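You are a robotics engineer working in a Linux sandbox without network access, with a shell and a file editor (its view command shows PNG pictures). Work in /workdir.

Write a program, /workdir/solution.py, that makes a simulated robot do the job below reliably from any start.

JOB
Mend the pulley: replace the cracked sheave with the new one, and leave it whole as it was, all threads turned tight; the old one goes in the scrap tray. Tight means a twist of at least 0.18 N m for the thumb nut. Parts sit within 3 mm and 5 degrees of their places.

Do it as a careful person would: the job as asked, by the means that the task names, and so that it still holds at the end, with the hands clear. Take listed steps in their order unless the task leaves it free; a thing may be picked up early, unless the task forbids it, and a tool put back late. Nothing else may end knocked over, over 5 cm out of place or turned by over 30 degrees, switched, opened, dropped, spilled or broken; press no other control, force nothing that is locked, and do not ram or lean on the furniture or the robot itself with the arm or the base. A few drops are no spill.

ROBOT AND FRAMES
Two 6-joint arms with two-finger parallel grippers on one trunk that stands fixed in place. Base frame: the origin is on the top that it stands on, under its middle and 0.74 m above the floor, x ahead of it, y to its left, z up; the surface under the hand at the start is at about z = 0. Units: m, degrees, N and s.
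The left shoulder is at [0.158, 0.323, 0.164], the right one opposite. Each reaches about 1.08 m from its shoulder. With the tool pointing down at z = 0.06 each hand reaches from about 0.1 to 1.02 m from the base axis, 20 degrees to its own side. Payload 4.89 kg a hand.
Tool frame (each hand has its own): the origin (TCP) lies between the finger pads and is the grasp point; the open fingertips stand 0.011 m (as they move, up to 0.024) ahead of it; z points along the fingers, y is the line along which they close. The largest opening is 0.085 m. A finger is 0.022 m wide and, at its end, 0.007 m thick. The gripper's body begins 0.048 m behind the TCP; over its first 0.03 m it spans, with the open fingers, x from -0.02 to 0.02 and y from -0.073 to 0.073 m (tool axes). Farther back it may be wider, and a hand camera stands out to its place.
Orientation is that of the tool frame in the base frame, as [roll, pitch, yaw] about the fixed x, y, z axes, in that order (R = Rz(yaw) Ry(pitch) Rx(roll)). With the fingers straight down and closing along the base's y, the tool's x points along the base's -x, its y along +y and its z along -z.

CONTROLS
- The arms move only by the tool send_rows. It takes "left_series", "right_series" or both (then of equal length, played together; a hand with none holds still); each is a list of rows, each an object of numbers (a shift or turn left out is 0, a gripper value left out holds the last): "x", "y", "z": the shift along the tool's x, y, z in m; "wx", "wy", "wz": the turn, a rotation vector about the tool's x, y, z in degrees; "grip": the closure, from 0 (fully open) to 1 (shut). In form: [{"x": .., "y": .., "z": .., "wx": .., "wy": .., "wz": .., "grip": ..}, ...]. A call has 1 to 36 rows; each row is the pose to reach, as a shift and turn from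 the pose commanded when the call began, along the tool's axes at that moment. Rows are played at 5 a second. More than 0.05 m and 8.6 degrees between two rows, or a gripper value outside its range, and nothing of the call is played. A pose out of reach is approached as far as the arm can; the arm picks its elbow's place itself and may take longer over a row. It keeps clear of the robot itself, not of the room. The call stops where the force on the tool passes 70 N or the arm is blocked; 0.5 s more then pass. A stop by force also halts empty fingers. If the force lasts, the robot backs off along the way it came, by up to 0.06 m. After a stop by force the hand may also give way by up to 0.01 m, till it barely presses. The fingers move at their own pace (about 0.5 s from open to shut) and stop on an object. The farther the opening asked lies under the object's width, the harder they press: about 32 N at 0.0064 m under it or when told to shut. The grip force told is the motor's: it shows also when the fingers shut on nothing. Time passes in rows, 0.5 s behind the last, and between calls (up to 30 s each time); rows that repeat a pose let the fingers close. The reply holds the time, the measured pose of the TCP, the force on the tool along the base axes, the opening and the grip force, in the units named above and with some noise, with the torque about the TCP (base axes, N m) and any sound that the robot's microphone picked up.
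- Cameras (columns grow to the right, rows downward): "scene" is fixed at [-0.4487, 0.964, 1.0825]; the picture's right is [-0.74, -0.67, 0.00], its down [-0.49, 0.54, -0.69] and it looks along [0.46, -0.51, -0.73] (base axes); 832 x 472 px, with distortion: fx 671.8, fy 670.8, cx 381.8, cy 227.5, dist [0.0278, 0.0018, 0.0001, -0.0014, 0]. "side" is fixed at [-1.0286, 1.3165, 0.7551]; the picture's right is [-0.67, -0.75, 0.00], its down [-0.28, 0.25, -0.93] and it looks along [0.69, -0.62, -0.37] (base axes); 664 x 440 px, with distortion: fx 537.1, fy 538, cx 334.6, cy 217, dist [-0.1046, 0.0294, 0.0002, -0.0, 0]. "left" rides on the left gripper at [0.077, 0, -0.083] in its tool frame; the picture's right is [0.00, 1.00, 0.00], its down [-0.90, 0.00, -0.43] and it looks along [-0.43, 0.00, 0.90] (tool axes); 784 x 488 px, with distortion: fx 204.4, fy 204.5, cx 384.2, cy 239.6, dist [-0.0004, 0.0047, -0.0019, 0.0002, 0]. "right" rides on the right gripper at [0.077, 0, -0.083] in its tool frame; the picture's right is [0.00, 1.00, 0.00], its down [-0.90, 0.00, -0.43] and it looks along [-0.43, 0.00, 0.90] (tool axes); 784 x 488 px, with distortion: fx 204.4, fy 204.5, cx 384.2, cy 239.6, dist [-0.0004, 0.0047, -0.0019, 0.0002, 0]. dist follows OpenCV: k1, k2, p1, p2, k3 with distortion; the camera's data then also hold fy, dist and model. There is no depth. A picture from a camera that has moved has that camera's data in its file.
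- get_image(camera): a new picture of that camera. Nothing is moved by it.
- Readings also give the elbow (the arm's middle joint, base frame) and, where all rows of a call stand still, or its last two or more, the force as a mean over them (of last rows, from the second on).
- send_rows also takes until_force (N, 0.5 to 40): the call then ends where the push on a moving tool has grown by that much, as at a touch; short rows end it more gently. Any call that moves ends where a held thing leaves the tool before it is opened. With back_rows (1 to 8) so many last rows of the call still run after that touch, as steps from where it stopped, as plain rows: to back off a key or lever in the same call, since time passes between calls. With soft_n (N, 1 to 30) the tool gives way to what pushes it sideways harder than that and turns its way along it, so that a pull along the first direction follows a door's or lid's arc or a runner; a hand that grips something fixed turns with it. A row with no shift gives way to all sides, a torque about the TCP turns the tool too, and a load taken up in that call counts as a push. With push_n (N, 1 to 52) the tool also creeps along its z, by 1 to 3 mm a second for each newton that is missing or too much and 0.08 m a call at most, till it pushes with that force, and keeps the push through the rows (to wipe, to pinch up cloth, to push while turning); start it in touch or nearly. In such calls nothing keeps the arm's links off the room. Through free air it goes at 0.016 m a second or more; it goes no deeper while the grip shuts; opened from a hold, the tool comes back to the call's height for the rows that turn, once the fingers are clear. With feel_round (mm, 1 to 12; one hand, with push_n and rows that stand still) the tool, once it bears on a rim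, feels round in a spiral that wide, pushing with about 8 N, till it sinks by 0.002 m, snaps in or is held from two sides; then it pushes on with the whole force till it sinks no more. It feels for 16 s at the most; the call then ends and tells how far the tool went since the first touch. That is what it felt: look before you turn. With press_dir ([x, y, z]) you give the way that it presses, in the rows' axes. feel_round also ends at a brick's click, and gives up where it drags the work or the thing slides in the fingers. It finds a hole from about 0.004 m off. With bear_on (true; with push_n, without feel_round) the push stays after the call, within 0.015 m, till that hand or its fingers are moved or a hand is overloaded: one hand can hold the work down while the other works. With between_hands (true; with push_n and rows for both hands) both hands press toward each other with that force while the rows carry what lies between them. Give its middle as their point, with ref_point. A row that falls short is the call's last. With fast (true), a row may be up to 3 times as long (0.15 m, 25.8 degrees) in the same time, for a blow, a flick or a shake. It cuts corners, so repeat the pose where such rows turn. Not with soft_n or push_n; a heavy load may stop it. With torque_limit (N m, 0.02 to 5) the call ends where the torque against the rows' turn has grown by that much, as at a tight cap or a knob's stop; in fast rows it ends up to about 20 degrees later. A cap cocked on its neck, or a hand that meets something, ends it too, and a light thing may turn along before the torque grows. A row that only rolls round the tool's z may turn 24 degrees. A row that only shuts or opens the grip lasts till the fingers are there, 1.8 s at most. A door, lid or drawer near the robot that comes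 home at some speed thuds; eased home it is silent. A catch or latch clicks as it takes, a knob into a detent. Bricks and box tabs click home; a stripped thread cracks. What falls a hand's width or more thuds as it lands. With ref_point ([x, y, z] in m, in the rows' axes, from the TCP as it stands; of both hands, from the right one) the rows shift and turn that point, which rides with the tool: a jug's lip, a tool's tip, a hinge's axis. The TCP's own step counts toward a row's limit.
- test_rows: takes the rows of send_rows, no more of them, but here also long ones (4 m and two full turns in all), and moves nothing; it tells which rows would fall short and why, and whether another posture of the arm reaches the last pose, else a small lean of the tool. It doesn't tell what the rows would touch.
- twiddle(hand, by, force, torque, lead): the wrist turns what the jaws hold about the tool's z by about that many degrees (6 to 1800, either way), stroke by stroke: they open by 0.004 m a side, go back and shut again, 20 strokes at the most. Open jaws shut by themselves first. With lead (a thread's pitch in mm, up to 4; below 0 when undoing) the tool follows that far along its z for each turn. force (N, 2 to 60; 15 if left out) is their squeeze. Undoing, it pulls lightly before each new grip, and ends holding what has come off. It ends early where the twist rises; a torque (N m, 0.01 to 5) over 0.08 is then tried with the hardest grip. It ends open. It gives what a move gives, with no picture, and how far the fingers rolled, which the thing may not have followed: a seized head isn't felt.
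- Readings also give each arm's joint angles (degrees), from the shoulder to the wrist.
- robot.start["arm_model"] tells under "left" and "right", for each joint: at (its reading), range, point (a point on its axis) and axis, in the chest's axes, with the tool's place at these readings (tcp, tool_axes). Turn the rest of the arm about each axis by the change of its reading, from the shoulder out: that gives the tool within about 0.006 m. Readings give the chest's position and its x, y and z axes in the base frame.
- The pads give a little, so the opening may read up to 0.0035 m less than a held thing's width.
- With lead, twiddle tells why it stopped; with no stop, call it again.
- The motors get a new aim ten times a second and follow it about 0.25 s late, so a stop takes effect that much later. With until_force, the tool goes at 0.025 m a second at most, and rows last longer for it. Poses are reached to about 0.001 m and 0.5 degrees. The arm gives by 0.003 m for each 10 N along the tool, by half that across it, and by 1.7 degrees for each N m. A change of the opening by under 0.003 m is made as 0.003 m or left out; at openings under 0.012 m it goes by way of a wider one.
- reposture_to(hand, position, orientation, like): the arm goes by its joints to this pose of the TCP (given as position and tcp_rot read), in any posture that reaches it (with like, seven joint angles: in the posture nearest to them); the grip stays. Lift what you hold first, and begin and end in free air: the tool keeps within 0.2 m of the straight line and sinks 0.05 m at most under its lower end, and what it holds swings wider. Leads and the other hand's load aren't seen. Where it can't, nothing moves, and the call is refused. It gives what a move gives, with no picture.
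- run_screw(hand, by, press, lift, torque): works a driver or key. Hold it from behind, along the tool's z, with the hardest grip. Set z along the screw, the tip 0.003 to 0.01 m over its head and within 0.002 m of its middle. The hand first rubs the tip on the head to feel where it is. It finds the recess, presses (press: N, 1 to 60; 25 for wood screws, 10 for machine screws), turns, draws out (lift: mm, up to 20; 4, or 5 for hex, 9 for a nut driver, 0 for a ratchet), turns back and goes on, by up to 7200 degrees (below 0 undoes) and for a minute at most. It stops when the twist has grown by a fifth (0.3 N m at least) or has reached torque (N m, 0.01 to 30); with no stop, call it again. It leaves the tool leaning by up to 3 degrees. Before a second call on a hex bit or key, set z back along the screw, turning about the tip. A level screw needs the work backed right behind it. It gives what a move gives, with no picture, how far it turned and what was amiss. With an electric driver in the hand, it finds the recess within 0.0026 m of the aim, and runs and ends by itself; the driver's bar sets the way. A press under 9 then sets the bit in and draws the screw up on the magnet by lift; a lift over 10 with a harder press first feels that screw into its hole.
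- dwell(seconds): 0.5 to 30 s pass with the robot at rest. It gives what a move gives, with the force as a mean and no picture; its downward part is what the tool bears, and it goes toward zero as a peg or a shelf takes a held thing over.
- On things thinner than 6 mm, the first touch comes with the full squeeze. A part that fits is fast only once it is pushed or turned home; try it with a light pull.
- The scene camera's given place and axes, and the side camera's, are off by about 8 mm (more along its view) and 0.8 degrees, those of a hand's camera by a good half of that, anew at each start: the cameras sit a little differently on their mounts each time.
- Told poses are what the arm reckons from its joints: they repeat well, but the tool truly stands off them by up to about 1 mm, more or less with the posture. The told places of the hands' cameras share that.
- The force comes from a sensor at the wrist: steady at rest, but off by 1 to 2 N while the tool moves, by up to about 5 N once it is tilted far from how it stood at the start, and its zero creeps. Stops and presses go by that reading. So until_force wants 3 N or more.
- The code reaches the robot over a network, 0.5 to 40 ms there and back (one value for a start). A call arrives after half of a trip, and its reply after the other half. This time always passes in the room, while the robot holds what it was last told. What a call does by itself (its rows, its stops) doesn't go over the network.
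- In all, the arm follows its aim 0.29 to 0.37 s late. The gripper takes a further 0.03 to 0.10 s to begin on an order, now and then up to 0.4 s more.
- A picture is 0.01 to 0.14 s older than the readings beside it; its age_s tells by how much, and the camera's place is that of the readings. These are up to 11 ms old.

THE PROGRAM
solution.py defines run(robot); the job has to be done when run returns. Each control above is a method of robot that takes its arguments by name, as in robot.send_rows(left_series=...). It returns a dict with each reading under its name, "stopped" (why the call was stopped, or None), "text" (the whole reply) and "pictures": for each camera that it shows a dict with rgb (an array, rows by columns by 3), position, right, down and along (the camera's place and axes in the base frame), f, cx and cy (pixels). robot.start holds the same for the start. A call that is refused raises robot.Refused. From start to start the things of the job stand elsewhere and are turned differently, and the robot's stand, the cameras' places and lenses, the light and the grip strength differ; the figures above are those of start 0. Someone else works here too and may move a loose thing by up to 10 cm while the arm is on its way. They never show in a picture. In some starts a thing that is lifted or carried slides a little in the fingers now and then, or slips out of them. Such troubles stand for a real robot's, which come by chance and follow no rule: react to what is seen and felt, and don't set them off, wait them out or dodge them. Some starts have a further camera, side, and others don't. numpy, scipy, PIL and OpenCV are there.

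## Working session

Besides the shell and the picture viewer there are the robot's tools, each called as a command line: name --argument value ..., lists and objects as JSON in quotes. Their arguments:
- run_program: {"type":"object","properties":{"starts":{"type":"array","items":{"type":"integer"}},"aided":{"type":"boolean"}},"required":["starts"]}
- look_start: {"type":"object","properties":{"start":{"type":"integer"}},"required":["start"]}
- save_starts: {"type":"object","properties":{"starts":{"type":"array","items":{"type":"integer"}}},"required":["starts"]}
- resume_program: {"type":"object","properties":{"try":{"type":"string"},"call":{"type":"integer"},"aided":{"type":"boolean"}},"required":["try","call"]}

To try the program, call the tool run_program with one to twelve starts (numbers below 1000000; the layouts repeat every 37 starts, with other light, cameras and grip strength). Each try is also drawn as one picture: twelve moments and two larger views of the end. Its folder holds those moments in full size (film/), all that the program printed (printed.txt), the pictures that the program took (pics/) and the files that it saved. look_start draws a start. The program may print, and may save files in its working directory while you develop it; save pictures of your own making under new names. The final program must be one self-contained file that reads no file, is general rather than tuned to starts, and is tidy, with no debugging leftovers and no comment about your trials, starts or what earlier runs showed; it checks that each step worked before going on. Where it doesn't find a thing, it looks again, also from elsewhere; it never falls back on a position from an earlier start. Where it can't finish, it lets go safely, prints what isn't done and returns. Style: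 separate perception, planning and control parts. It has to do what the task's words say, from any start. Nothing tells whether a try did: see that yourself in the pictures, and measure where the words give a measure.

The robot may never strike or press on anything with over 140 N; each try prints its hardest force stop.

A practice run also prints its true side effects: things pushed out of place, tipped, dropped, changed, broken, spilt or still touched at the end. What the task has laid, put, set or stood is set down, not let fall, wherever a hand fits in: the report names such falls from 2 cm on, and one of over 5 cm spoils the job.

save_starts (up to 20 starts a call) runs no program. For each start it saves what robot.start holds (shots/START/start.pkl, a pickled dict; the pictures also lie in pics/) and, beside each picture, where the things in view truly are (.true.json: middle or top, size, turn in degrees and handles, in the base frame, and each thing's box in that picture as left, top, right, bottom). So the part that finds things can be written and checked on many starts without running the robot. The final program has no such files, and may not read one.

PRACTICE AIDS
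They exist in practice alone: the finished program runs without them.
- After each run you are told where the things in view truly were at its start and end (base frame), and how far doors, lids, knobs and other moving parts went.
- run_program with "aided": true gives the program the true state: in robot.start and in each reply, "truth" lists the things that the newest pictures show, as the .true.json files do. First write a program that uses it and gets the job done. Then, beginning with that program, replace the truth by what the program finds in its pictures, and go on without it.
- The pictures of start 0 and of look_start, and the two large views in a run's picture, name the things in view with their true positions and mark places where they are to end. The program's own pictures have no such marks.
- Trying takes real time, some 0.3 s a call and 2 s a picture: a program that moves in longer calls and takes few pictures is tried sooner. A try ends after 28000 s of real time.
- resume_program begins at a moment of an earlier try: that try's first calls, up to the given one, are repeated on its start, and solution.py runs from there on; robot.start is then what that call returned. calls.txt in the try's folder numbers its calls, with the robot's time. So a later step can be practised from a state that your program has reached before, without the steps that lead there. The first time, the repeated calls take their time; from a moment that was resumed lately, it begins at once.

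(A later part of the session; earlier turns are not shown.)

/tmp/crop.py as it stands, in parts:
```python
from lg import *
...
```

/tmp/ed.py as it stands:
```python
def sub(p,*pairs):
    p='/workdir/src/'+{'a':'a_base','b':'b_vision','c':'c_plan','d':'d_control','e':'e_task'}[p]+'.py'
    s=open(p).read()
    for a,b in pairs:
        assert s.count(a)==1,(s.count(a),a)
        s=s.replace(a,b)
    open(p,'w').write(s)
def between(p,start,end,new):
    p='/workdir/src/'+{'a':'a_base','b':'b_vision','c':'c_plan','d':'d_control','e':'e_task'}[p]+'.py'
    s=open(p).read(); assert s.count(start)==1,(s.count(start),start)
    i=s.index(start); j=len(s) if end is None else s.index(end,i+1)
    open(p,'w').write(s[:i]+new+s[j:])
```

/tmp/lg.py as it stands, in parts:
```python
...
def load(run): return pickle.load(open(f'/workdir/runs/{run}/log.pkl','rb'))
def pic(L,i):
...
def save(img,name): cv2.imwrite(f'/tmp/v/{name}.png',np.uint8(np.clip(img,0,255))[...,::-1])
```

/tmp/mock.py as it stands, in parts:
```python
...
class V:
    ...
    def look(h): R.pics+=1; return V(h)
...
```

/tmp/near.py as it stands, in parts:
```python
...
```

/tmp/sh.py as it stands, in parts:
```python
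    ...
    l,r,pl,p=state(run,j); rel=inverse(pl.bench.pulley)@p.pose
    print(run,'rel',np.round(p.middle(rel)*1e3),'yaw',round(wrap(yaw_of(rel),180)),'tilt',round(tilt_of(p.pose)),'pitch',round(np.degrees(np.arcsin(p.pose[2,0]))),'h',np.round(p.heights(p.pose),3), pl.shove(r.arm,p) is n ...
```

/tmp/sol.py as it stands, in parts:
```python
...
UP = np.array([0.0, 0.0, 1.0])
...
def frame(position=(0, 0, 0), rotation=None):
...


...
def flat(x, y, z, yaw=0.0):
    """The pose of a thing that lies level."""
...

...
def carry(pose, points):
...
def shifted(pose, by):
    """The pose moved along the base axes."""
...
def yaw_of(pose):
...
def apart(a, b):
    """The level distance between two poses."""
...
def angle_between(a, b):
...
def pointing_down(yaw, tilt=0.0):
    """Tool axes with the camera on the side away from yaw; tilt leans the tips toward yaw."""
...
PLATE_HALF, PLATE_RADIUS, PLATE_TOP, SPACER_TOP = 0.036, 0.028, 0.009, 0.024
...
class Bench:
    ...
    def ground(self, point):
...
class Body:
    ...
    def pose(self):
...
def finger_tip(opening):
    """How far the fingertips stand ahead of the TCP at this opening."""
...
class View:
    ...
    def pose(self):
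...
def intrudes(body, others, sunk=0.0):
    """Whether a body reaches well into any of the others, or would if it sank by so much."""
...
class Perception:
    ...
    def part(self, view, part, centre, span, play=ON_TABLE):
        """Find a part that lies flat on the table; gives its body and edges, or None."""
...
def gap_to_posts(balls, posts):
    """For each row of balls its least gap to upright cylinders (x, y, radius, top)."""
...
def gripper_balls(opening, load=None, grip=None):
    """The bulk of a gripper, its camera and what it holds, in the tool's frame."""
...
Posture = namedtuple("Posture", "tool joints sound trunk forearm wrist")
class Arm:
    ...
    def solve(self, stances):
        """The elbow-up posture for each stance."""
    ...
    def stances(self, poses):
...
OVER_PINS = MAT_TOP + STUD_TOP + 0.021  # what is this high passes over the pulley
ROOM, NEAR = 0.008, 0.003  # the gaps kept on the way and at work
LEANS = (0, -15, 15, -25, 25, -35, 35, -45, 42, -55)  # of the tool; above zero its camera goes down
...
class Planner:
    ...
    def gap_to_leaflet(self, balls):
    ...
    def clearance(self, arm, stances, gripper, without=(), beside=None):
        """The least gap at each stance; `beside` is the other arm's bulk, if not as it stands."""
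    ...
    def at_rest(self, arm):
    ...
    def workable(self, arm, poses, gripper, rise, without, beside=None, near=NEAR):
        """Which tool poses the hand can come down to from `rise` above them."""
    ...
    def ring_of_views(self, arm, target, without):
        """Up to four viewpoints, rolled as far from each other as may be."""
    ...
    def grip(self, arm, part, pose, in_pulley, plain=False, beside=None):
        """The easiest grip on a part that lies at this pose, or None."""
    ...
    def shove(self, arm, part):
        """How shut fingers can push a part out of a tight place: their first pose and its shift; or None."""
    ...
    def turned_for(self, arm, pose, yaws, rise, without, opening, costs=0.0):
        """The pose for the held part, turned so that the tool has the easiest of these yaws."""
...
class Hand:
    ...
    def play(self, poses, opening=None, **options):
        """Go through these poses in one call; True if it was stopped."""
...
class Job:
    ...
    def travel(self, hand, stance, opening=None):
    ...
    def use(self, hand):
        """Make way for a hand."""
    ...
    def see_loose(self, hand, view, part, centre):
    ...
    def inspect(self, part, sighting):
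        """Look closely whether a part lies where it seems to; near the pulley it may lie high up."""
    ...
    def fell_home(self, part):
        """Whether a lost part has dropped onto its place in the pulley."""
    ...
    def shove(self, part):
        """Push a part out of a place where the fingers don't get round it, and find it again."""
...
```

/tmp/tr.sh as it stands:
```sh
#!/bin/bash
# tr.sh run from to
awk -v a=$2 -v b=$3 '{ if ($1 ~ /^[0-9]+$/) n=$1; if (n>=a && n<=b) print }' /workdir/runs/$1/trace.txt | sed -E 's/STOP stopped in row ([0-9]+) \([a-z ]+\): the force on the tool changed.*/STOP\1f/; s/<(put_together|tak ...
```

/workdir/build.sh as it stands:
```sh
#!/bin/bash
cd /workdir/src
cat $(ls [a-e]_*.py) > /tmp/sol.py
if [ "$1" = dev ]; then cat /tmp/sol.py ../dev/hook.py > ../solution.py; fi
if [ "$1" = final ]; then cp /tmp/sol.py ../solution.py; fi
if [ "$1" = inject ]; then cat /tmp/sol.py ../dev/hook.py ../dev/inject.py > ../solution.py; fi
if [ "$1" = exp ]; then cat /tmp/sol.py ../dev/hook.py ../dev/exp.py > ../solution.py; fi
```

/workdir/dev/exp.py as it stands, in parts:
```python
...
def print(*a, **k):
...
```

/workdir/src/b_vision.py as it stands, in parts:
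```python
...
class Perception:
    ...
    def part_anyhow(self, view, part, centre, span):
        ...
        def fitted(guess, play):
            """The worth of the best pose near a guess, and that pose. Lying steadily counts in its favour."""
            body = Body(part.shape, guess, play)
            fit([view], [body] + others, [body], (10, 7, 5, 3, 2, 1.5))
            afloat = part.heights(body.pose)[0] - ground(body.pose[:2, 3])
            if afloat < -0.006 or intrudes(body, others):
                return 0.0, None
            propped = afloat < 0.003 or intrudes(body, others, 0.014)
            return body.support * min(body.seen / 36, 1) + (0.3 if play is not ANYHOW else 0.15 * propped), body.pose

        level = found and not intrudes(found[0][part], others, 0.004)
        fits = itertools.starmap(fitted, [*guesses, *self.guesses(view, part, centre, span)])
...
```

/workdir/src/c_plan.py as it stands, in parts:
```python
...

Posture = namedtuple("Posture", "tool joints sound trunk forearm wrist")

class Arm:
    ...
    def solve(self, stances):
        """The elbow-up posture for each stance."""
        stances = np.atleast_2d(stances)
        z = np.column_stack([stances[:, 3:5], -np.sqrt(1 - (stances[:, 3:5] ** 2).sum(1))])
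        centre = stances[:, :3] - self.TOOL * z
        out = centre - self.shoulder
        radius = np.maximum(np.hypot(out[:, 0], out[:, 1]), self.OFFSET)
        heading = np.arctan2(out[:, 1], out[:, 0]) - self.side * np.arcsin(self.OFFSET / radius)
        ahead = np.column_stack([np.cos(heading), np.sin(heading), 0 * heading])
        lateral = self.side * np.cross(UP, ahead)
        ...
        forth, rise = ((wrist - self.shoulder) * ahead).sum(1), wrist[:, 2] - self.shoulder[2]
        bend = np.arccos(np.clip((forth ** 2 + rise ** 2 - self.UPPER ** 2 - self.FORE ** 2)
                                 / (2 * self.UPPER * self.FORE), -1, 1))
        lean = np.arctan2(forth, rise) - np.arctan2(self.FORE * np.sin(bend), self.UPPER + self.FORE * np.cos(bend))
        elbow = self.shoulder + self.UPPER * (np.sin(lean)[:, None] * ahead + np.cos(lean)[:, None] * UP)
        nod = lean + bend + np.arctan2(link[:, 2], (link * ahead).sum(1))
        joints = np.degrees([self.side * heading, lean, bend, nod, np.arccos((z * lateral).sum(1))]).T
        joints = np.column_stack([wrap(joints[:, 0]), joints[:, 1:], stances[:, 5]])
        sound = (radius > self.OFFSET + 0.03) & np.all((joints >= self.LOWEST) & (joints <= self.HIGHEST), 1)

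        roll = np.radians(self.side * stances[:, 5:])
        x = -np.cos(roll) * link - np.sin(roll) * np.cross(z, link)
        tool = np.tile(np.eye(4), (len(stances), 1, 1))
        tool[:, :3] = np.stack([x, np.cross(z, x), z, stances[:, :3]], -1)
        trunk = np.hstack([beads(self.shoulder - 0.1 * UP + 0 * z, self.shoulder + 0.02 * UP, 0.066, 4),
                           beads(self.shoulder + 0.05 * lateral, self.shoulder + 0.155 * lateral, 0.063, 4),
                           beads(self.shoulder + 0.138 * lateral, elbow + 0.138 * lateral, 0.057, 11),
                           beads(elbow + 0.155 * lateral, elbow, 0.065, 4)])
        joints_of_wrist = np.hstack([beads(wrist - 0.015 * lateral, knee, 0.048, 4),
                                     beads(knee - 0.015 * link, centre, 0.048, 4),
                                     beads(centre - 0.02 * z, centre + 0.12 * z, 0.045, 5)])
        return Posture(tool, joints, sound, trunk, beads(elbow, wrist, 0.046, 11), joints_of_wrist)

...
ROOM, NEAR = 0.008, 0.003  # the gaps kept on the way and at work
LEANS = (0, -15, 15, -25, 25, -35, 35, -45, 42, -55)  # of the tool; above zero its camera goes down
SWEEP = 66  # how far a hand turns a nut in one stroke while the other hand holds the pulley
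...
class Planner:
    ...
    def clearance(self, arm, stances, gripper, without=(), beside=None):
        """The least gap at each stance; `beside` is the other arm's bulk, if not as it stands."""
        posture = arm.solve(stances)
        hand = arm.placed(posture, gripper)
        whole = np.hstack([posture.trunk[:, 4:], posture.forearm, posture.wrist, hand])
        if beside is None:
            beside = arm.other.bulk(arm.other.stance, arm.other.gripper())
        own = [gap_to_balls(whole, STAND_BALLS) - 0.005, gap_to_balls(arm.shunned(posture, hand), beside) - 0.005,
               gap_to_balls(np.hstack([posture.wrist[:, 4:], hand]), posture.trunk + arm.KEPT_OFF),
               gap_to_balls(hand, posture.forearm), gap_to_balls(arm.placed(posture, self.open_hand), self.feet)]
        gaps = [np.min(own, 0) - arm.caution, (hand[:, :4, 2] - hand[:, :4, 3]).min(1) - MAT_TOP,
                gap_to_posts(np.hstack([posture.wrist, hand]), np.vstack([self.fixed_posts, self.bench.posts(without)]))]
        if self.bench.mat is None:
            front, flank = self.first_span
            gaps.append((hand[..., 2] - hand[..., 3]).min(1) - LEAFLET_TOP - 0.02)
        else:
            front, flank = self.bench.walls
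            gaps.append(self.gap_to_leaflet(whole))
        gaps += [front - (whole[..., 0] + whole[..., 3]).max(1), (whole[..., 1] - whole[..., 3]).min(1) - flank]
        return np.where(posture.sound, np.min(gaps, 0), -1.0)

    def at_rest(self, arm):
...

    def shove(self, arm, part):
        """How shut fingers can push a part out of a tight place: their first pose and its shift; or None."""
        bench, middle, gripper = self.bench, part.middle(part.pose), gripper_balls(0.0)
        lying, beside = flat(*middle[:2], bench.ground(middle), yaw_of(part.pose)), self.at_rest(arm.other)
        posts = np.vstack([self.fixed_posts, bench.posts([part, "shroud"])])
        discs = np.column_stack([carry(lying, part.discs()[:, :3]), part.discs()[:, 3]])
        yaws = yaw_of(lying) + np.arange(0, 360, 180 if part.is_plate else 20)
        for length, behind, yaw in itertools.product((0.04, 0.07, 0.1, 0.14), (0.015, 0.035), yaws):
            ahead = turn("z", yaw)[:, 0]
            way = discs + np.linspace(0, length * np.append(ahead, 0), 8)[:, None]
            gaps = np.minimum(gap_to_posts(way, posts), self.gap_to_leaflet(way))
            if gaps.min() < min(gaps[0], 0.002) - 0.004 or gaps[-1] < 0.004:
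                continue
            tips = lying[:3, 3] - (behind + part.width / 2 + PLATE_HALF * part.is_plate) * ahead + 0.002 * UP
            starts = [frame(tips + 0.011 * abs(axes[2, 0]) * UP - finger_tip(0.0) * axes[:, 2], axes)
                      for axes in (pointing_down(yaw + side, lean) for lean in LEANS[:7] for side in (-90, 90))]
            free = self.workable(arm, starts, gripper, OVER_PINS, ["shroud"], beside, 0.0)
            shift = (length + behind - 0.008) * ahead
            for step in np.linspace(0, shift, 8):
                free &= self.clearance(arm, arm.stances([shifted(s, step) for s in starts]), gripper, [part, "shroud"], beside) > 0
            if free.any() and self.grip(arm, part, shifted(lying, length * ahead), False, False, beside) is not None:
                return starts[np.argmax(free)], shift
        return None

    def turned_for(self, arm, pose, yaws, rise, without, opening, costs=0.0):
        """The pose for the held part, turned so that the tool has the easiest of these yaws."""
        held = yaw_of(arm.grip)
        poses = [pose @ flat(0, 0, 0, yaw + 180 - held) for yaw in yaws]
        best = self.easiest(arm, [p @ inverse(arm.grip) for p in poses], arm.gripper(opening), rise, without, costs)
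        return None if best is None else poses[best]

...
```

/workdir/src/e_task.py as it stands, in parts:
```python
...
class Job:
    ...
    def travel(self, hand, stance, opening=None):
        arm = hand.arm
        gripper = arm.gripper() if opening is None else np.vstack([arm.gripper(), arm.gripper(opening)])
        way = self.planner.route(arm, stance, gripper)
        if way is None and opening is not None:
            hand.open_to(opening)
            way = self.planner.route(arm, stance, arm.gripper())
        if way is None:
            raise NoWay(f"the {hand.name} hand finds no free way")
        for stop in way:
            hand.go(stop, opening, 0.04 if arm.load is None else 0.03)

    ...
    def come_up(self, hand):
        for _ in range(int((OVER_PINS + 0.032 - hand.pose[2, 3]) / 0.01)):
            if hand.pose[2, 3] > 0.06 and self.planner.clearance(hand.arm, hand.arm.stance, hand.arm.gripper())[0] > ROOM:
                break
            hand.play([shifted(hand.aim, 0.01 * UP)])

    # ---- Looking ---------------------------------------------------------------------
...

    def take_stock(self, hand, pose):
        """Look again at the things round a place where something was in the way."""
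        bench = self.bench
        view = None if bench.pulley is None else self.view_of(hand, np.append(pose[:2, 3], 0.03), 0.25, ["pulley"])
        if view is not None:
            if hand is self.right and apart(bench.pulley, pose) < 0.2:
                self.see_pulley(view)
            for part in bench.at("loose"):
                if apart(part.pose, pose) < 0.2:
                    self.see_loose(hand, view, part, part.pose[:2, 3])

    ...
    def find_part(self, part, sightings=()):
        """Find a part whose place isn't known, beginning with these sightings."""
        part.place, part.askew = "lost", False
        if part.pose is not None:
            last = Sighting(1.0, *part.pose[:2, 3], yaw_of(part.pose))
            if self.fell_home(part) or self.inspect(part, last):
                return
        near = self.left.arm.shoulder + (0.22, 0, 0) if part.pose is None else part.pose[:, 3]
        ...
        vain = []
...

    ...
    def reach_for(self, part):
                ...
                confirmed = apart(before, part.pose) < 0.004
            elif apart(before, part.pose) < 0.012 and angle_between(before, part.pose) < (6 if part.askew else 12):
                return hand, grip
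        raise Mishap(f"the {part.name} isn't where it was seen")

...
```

```bash
cd /tmp; cat > e9.py <<'E'
from ed import *
between('c','    def shove(self, arm, part):','    def turned_for(','''    def shove(self, arm, part):
        """How shut fingers can push a part out of a tight place: their first pose and its shift; or None."""
        bench, middle, gripper = self.bench, part.middle(part.pose), gripper_balls(0.0)
        lying, beside = flat(*middle[:2], bench.ground(middle), yaw_of(part.pose)), self.at_rest(arm.other)
        posts = np.vstack([self.fixed_posts, bench.posts([part, "shroud"])])
        discs = np.column_stack([carry(lying, part.discs()[:, :3]), part.discs()[:, 3]])
        rear = part.width / 2 + PLATE_HALF * part.is_plate
        for length, behind, yaw in itertools.product((0.03, 0.06, 0.09, 0.12), (0.015, 0.035),
                                                     range(0, 360, 180 if part.is_plate else 20)):
            heading = lying @ flat(0, 0, 0, yaw)
            ahead = heading[:3, 0]
            way = discs + np.linspace(0, length * np.append(ahead, 0), 8)[:, None]
            gaps = np.minimum(gap_to_posts(way, posts), self.gap_to_leaflet(way))
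            if (gaps.min() < min(gaps[0], 0.002) - 0.006 or gaps[-1] < 0.003 and length < 0.12
                    or self.grip(arm, part, shifted(lying, length * ahead), False, False, beside) is None and length < 0.12):
                continue
            starts = []
            for aside, height, lean, side in itertools.product((0, -0.25, 0.25, -0.5, 0.5), (0.002, middle[2] / 2), LEANS[:7], (-90, 90)):
                axes = pointing_down(side, lean)
                tips = (-rear - behind, aside * part.width / 2, height + 0.011 * abs(axes[2, 0]))
                starts.append(heading @ frame(tips - finger_tip(0.0) * axes[:, 2], axes))
            free = self.workable(arm, starts, gripper, OVER_PINS, ["shroud"], beside, 0.0)
            shift = (length + behind - 0.008) * ahead
            for step in np.linspace(0, shift, 10):
                free &= self.clearance(arm, arm.stances([shifted(s, step) for s in starts]), gripper, [part, "shroud"], beside) > 0
            if free.any():
                return starts[np.argmax(free)], shift
        return None

''')
sub('c',('LEANS = (0, -15, 15, -25, 25, -35, 35, -45, 42, -55)','LEANS = (0, -15, 15, -25, 25, -35, 35, -45, 45, -55)'))
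E
python e9.py; cd /workdir; ./build.sh; cd /tmp; sed -i 's/pl.shove(r.arm,p) is not None)/(lambda s:s and (np.round(carry(inverse(pl.bench.pulley)@s[0],finger_tip(0)*UP)*1e3),round(180-tilt_of(s[0])),np.round(np.linalg.norm(s[1]),3)))(pl.shove(r.arm,p)))/' sh.py; time python sh.py; bash tr.sh 021_start35 112 124 200 | grep -i "anyhow\|PIC"
```

```text
022_start29 rel [14. 38. 27.] yaw -7 tilt 65 pitch 0 h [0.003 0.058] (array([113.,  34.,   2.]), 0, np.float64(0.147))
022_start2 rel [10. 37. 27.] yaw 1 tilt 70 pitch 0 h [0.002 0.058] (array([89., 52., 20.]), 25, np.float64(0.127))
022_start9 rel [ 18. -61.  20.] yaw 20 tilt 38 pitch 0 h [0.002 0.044] (array([-56., -87.,  16.]), 25, np.float64(0.127))
022_start35 rel [-16. -46.  30.] yaw -3 tilt 43 pitch 13 h [0.003 0.064] (array([-95., -55.,  23.]), 35, np.float64(0.127))
021_start20 rel [40. 39. 27.] yaw 0 tilt 68 pitch 0 h [0.002 0.058] (array([120.,  53.,  20.]), 25, np.float64(0.127))
021_start35 rel [16. 41.  1.] yaw -9 tilt 0 pitch 0 h [0.    0.009] (array([94., 29.,  7.]), 25, np.float64(0.127))
117 PIC right look<view_of<fell_home<find_part
119 PIC right look<view_of<inspect<find_part
    ANYHOW outer cheek False False [0.293 0.136 0.004] tilt 0 | true [([0.267,0.143,0.029],60)]
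121 PIC right look<view_of<overviews<find_part
123 PIC right look<view_of<overviews<find_part
real	0m10.957s
user	0m10.992s
sys	0m0.144s
```

```bash
cd /tmp; bash tr.sh 022_start2 83 90 200 | grep -v "^[0-9]* r go"; bash tr.sh 022_start29 119 126 200 | grep -v "^[0-9]* r go"; python - <<'E'
from lg import *
from crop import mount
a=pic(load('021_start35'),119)[1]['rgb'][40:400,130:650]
L=load('022_start2'); j=[j for j in range(84,89) if L[j][0]=='get_image'][0]; b=pic(L,j)[1]['rgb'][40:400,130:650]; print(j)
L=load('022_start29'); j=[j for j in range(120,126) if L[j][0]=='get_image'][0]; c=pic(L,j)[1]['rgb'][40:400,130:650]; print(j)
save(np.hstack([a,b,c]),'nv')
E
```

```text
83 r _throw<trial<_exp 1 t161 [0.1586,0.0342,0.089] q7 0.7 F [0.25,-0.95,-0.43] Tz -0.2 op 0.0448  
## Mishap: the first thumb nut slipped from the fingers.
84 r open_to<back_off<trial<_exp 1 t162 [0.1586,0.0342,0.0889] q7 0.7 F [0.26,-0.96,-0.34] Tz -0.2 op 0.0568  
86 PIC right look<view_of<inspect<find_part
    sightings first thumb nut [(0.971,0.062,-0.006,3.578),(0.596,0.226,0.038,3.578),(0.451,0.218,0.058,3.578)]
    part [ 0.0608 -0.0063  0.0005  3.5777] nut 0.77/56 e(2.8 -0.3 5.5 tilt30)
    ANYHOW first thumb nut True True [ 0.06  -0.006  0.009] tilt 12 | true [([0.058,-0.006,0.009],30)]
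89 PIC right look<reach_for<take<take
    pulley [ 0.2529  0.09    0.0028 72.3363] shell 0.64/11 e(0.2 0.6 0.2 -0.7); crack 0.00/0; middl 0.00/0 e(-0.0 0.0 -0.2 -0.7); sheav 0.00/0 e(174.0 -106.0 35.8); cheek 0.92/222 e(-0.1 0.4 -0.2 -0.8
119 r _throw<trial<_exp 1 t234 [0.1351,0.1009,0.0734] q7 -5.6 F [-2.52,-0.42,1.31] Tz 0.32 op 0.0445  
## Mishap: the first thumb nut slipped from the fingers.
120 r open_to<back_off<trial<_exp 1 t235 [0.1351,0.1009,0.0733] q7 -5.6 F [-2.52,-0.41,1.37] Tz 0.29 op 0.0563  
122 PIC right look<view_of<inspect<find_part
    sightings first thumb nut [(0.966,0.13,0.072,-54.301),(0.593,0.214,0.05,-54.301),(0.502,0.21,0.074,-54.301)]
    part [  0.1296   0.0711   0.0031 -54.3013] nut 0.78/37 e(-1.4 -0.9 5.1 tilt26)
    ANYHOW first thumb nut True False [0.13  0.071 0.01 ] tilt 0 | true [([0.131,0.072,0.012],26)]
124 PIC right look<reach_for<take<take
    sightings first thumb nut [(0.971,0.13,0.071,-54.301),(0.615,0.204,0.053,-54.301),(0.574,0.24,0.049,-54.301)]
    part [  0.1298   0.0702   0.0035 -54.3013] nut 0.72/50 e(-1.2 -1.8 5.5 tilt26)
    ANYHOW first thumb nut True True [0.13  0.069 0.017] tilt 15 | true [([0.131,0.072,0.012],26)]
86
122
```

View /tmp/v/nv.png

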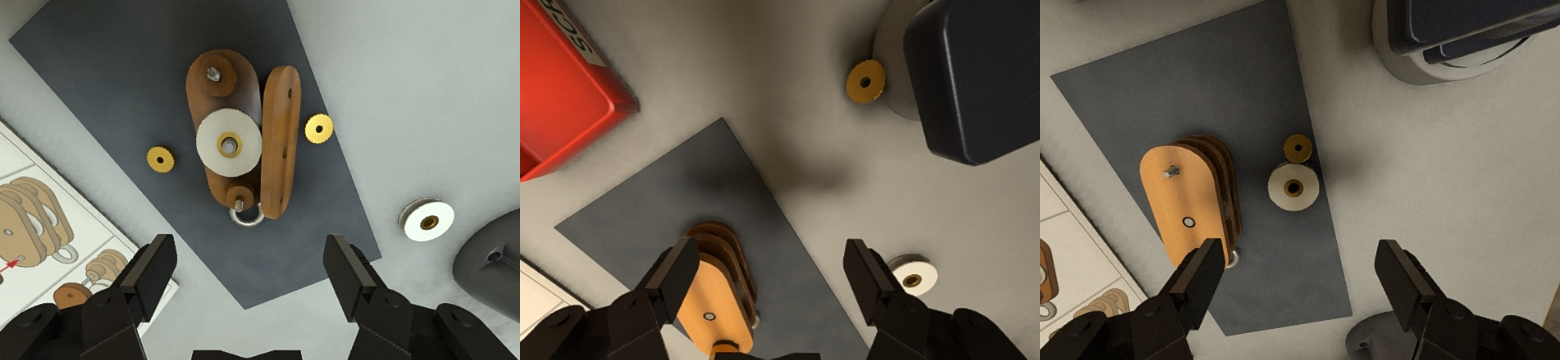

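```bash
cd /tmp; grep -n "sound" /workdir/src/*.py | cut -c1-150; cat > e10.py <<'E'
from ed import *
sub('c',('"tool joints sound trunk','"tool joints slack trunk'),
('''        sound = (radius > self.OFFSET + 0.03) & np.all((joints >= self.LOWEST) & (joints <= self.HIGHEST), 1)
''','''        slack = np.minimum(joints - self.LOWEST, self.HIGHEST - joints).min(1)
        slack = np.minimum(slack, 1000 * (radius - self.OFFSET - 0.03))
'''),
('Posture(tool, joints, sound,','Posture(tool, joints, slack,'),
('''        """The elbow-up posture for each stance."""''','''        """The elbow-up posture for each stance. Its slack is how far it is inside the joints' ranges."""'''),
('''        return np.where(posture.sound, np.min(gaps, 0), -1.0)
''','''        gaps.append(np.where(posture.slack < 0, 0.0005 * posture.slack - 0.004, np.inf))
        return np.min(gaps, 0)
'''))
sub('b',('''            if afloat < -0.006 or intrudes(body, others):
                return 0.0, None
            propped = afloat < 0.003 or intrudes(body, others, 0.014)
''','''            propped = afloat < 0.003 or intrudes(body, others, 0.014)
            if not -0.006 < afloat < (0.08 if propped else 0.012) or intrudes(body, others):
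                return 0.0, None
'''))
sub('e',('''        for _ in range(int((OVER_PINS + 0.032 - hand.pose[2, 3]) / 0.01)):
            if hand.pose[2, 3] > 0.06 and self.planner.clearance(hand.arm, hand.arm.stance, hand.arm.gripper())[0] > ROOM:
                break
            hand.play([shifted(hand.aim, 0.01 * UP)])
''','''        arm = hand.arm
        for _ in range(int((OVER_PINS + 0.032 - hand.pose[2, 3]) / 0.01)):
            higher = shifted(hand.aim, 0.01 * UP)
            if hand.pose[2, 3] > 0.06 and (self.planner.clearance(arm, arm.stance, arm.gripper())[0] > ROOM
                                           or arm.solve(arm.stances(higher)).slack[0] < 0):
                break
            hand.play([higher])
'''),
('''    def take_stock(self, hand, pose):''','''    def look_round(self, part):
        """Look for a part from all sides of where it was lost."""
        hand = self.use(self.right)
        for stance in self.planner.ring_of_views(hand.arm, np.append(part.pose[:2, 3], 0.045), ["pulley"]):
            self.travel(hand, stance, 0.085)
            if self.see_loose(hand, hand.look(), part, part.pose[:2, 3]):
                part.place = "loose"
                break
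        return part.place == "loose"

    def take_stock(self, hand, pose):'''),
('if self.fell_home(part) or self.inspect(part, last):','if self.fell_home(part) or self.inspect(part, last) or self.look_round(part):'),
('''            elif apart(before, part.pose) < 0.012 and angle_between(before, part.pose) < (6 if part.askew else 12):
''','''            elif (apart(before, part.pose) < 0.012 and abs(part.pose[2, 3] - before[2, 3]) < 0.008
                  and angle_between(before, part.pose) < (6 if part.askew else 12)):
'''))
E
python e10.py; cd /workdir; ./build.sh; cd /tmp; python mock.py 0 17 29 | cut -c1-150; cat mc.py
```

```text
/workdir/src/c_plan.py:41:Posture = namedtuple("Posture", "tool joints sound trunk forearm wrist")
/workdir/src/c_plan.py:88:        sound = (radius > self.OFFSET + 0.03) & np.all((joints >= self.LOWEST) & (joints <= self.HIGHEST), 1)
/workdir/src/c_plan.py:101:        return Posture(tool, joints, sound, trunk, beads(elbow, wrist, 0.046, 11), joints_of_wrist)
/workdir/src/c_plan.py:267:        return np.where(posture.sound, np.min(gaps, 0), -1.0)
0 ok calls 366 rows 2465 pics 38 cpu 15 | l:new(55) 13, r:fir 8, r:sec 13, r:out 26, r:upp 33, r:mid 37 
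17 ok calls 346 rows 2141 pics 34 cpu 6 | r:new(55) 9, r:fir 8, r:sec 10, r:out 16, r:upp 16, r:mid 18 
29 ok calls 344 rows 2219 pics 34 cpu 6 | r:new(45) 9, r:fir 8, r:sec 10, r:out 17, r:upp 18, r:mid 27 
from mock import *
import mock, collections
rng=np.random.default_rng(1); stats=collections.Counter(); bad=[]
orig=sol.Job.reach_for
def reach(job,part):
    if part.place=='loose':
        b,pl=job.bench,job.planner; keep=part.pose
        for _ in range(6):
            a=rng.uniform(0,2*np.pi); d=rng.uniform(.05,.1)
            p=shifted(swung(keep,keep[:2,3],rng.uniform(-10,10)),(d*np.cos(a),d*np.sin(a),0)); p=at_height(p,b.ground(p[:2,3]))
            discs=np.column_stack([carry(p,part.discs()[:,:3]),part.discs()[:,3]])
            G={'fixed':gap_to_posts(discs,pl.fixed_posts),'leaf':pl.gap_to_leaflet(discs[None]*[1,1,1,1/1.4])[0]+.01}
            T=b.tray; b.tray=None
            G['pulley']=gap_to_posts(discs,b.posts(b.parts)); 
            o=b.posts([part,'pulley']); G['parts']=gap_to_posts(discs,o) if len(o) else 1
            b.tray=T; G['tray']=gap_to_posts(discs,b.posts([*b.parts,'pulley']))
            if min(G.values())<0.003: continue
            part.pose=p; h=job.hand_for(part,p); part.pose=keep
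            stats[part.shape,'all']+=1
            if h is None:
                stats[part.shape,'none']+=1; bad.append((cur,part.shape,np.round(p[:2,3],3),round(yaw_of(p)),{k:round(float(v)*1000) for k,v in G.items() if v<.05}))
            elif h is job.left: stats[part.shape,'left']+=1
    return orig(job,part)
sol.Job.reach_for=reach
import io
for cur in map(int,sys.argv[1:]):
    with contextlib.redirect_stdout(io.StringIO()): run_mock(cur)
print(sorted(stats.items()))
for x in bad: print(x)
```

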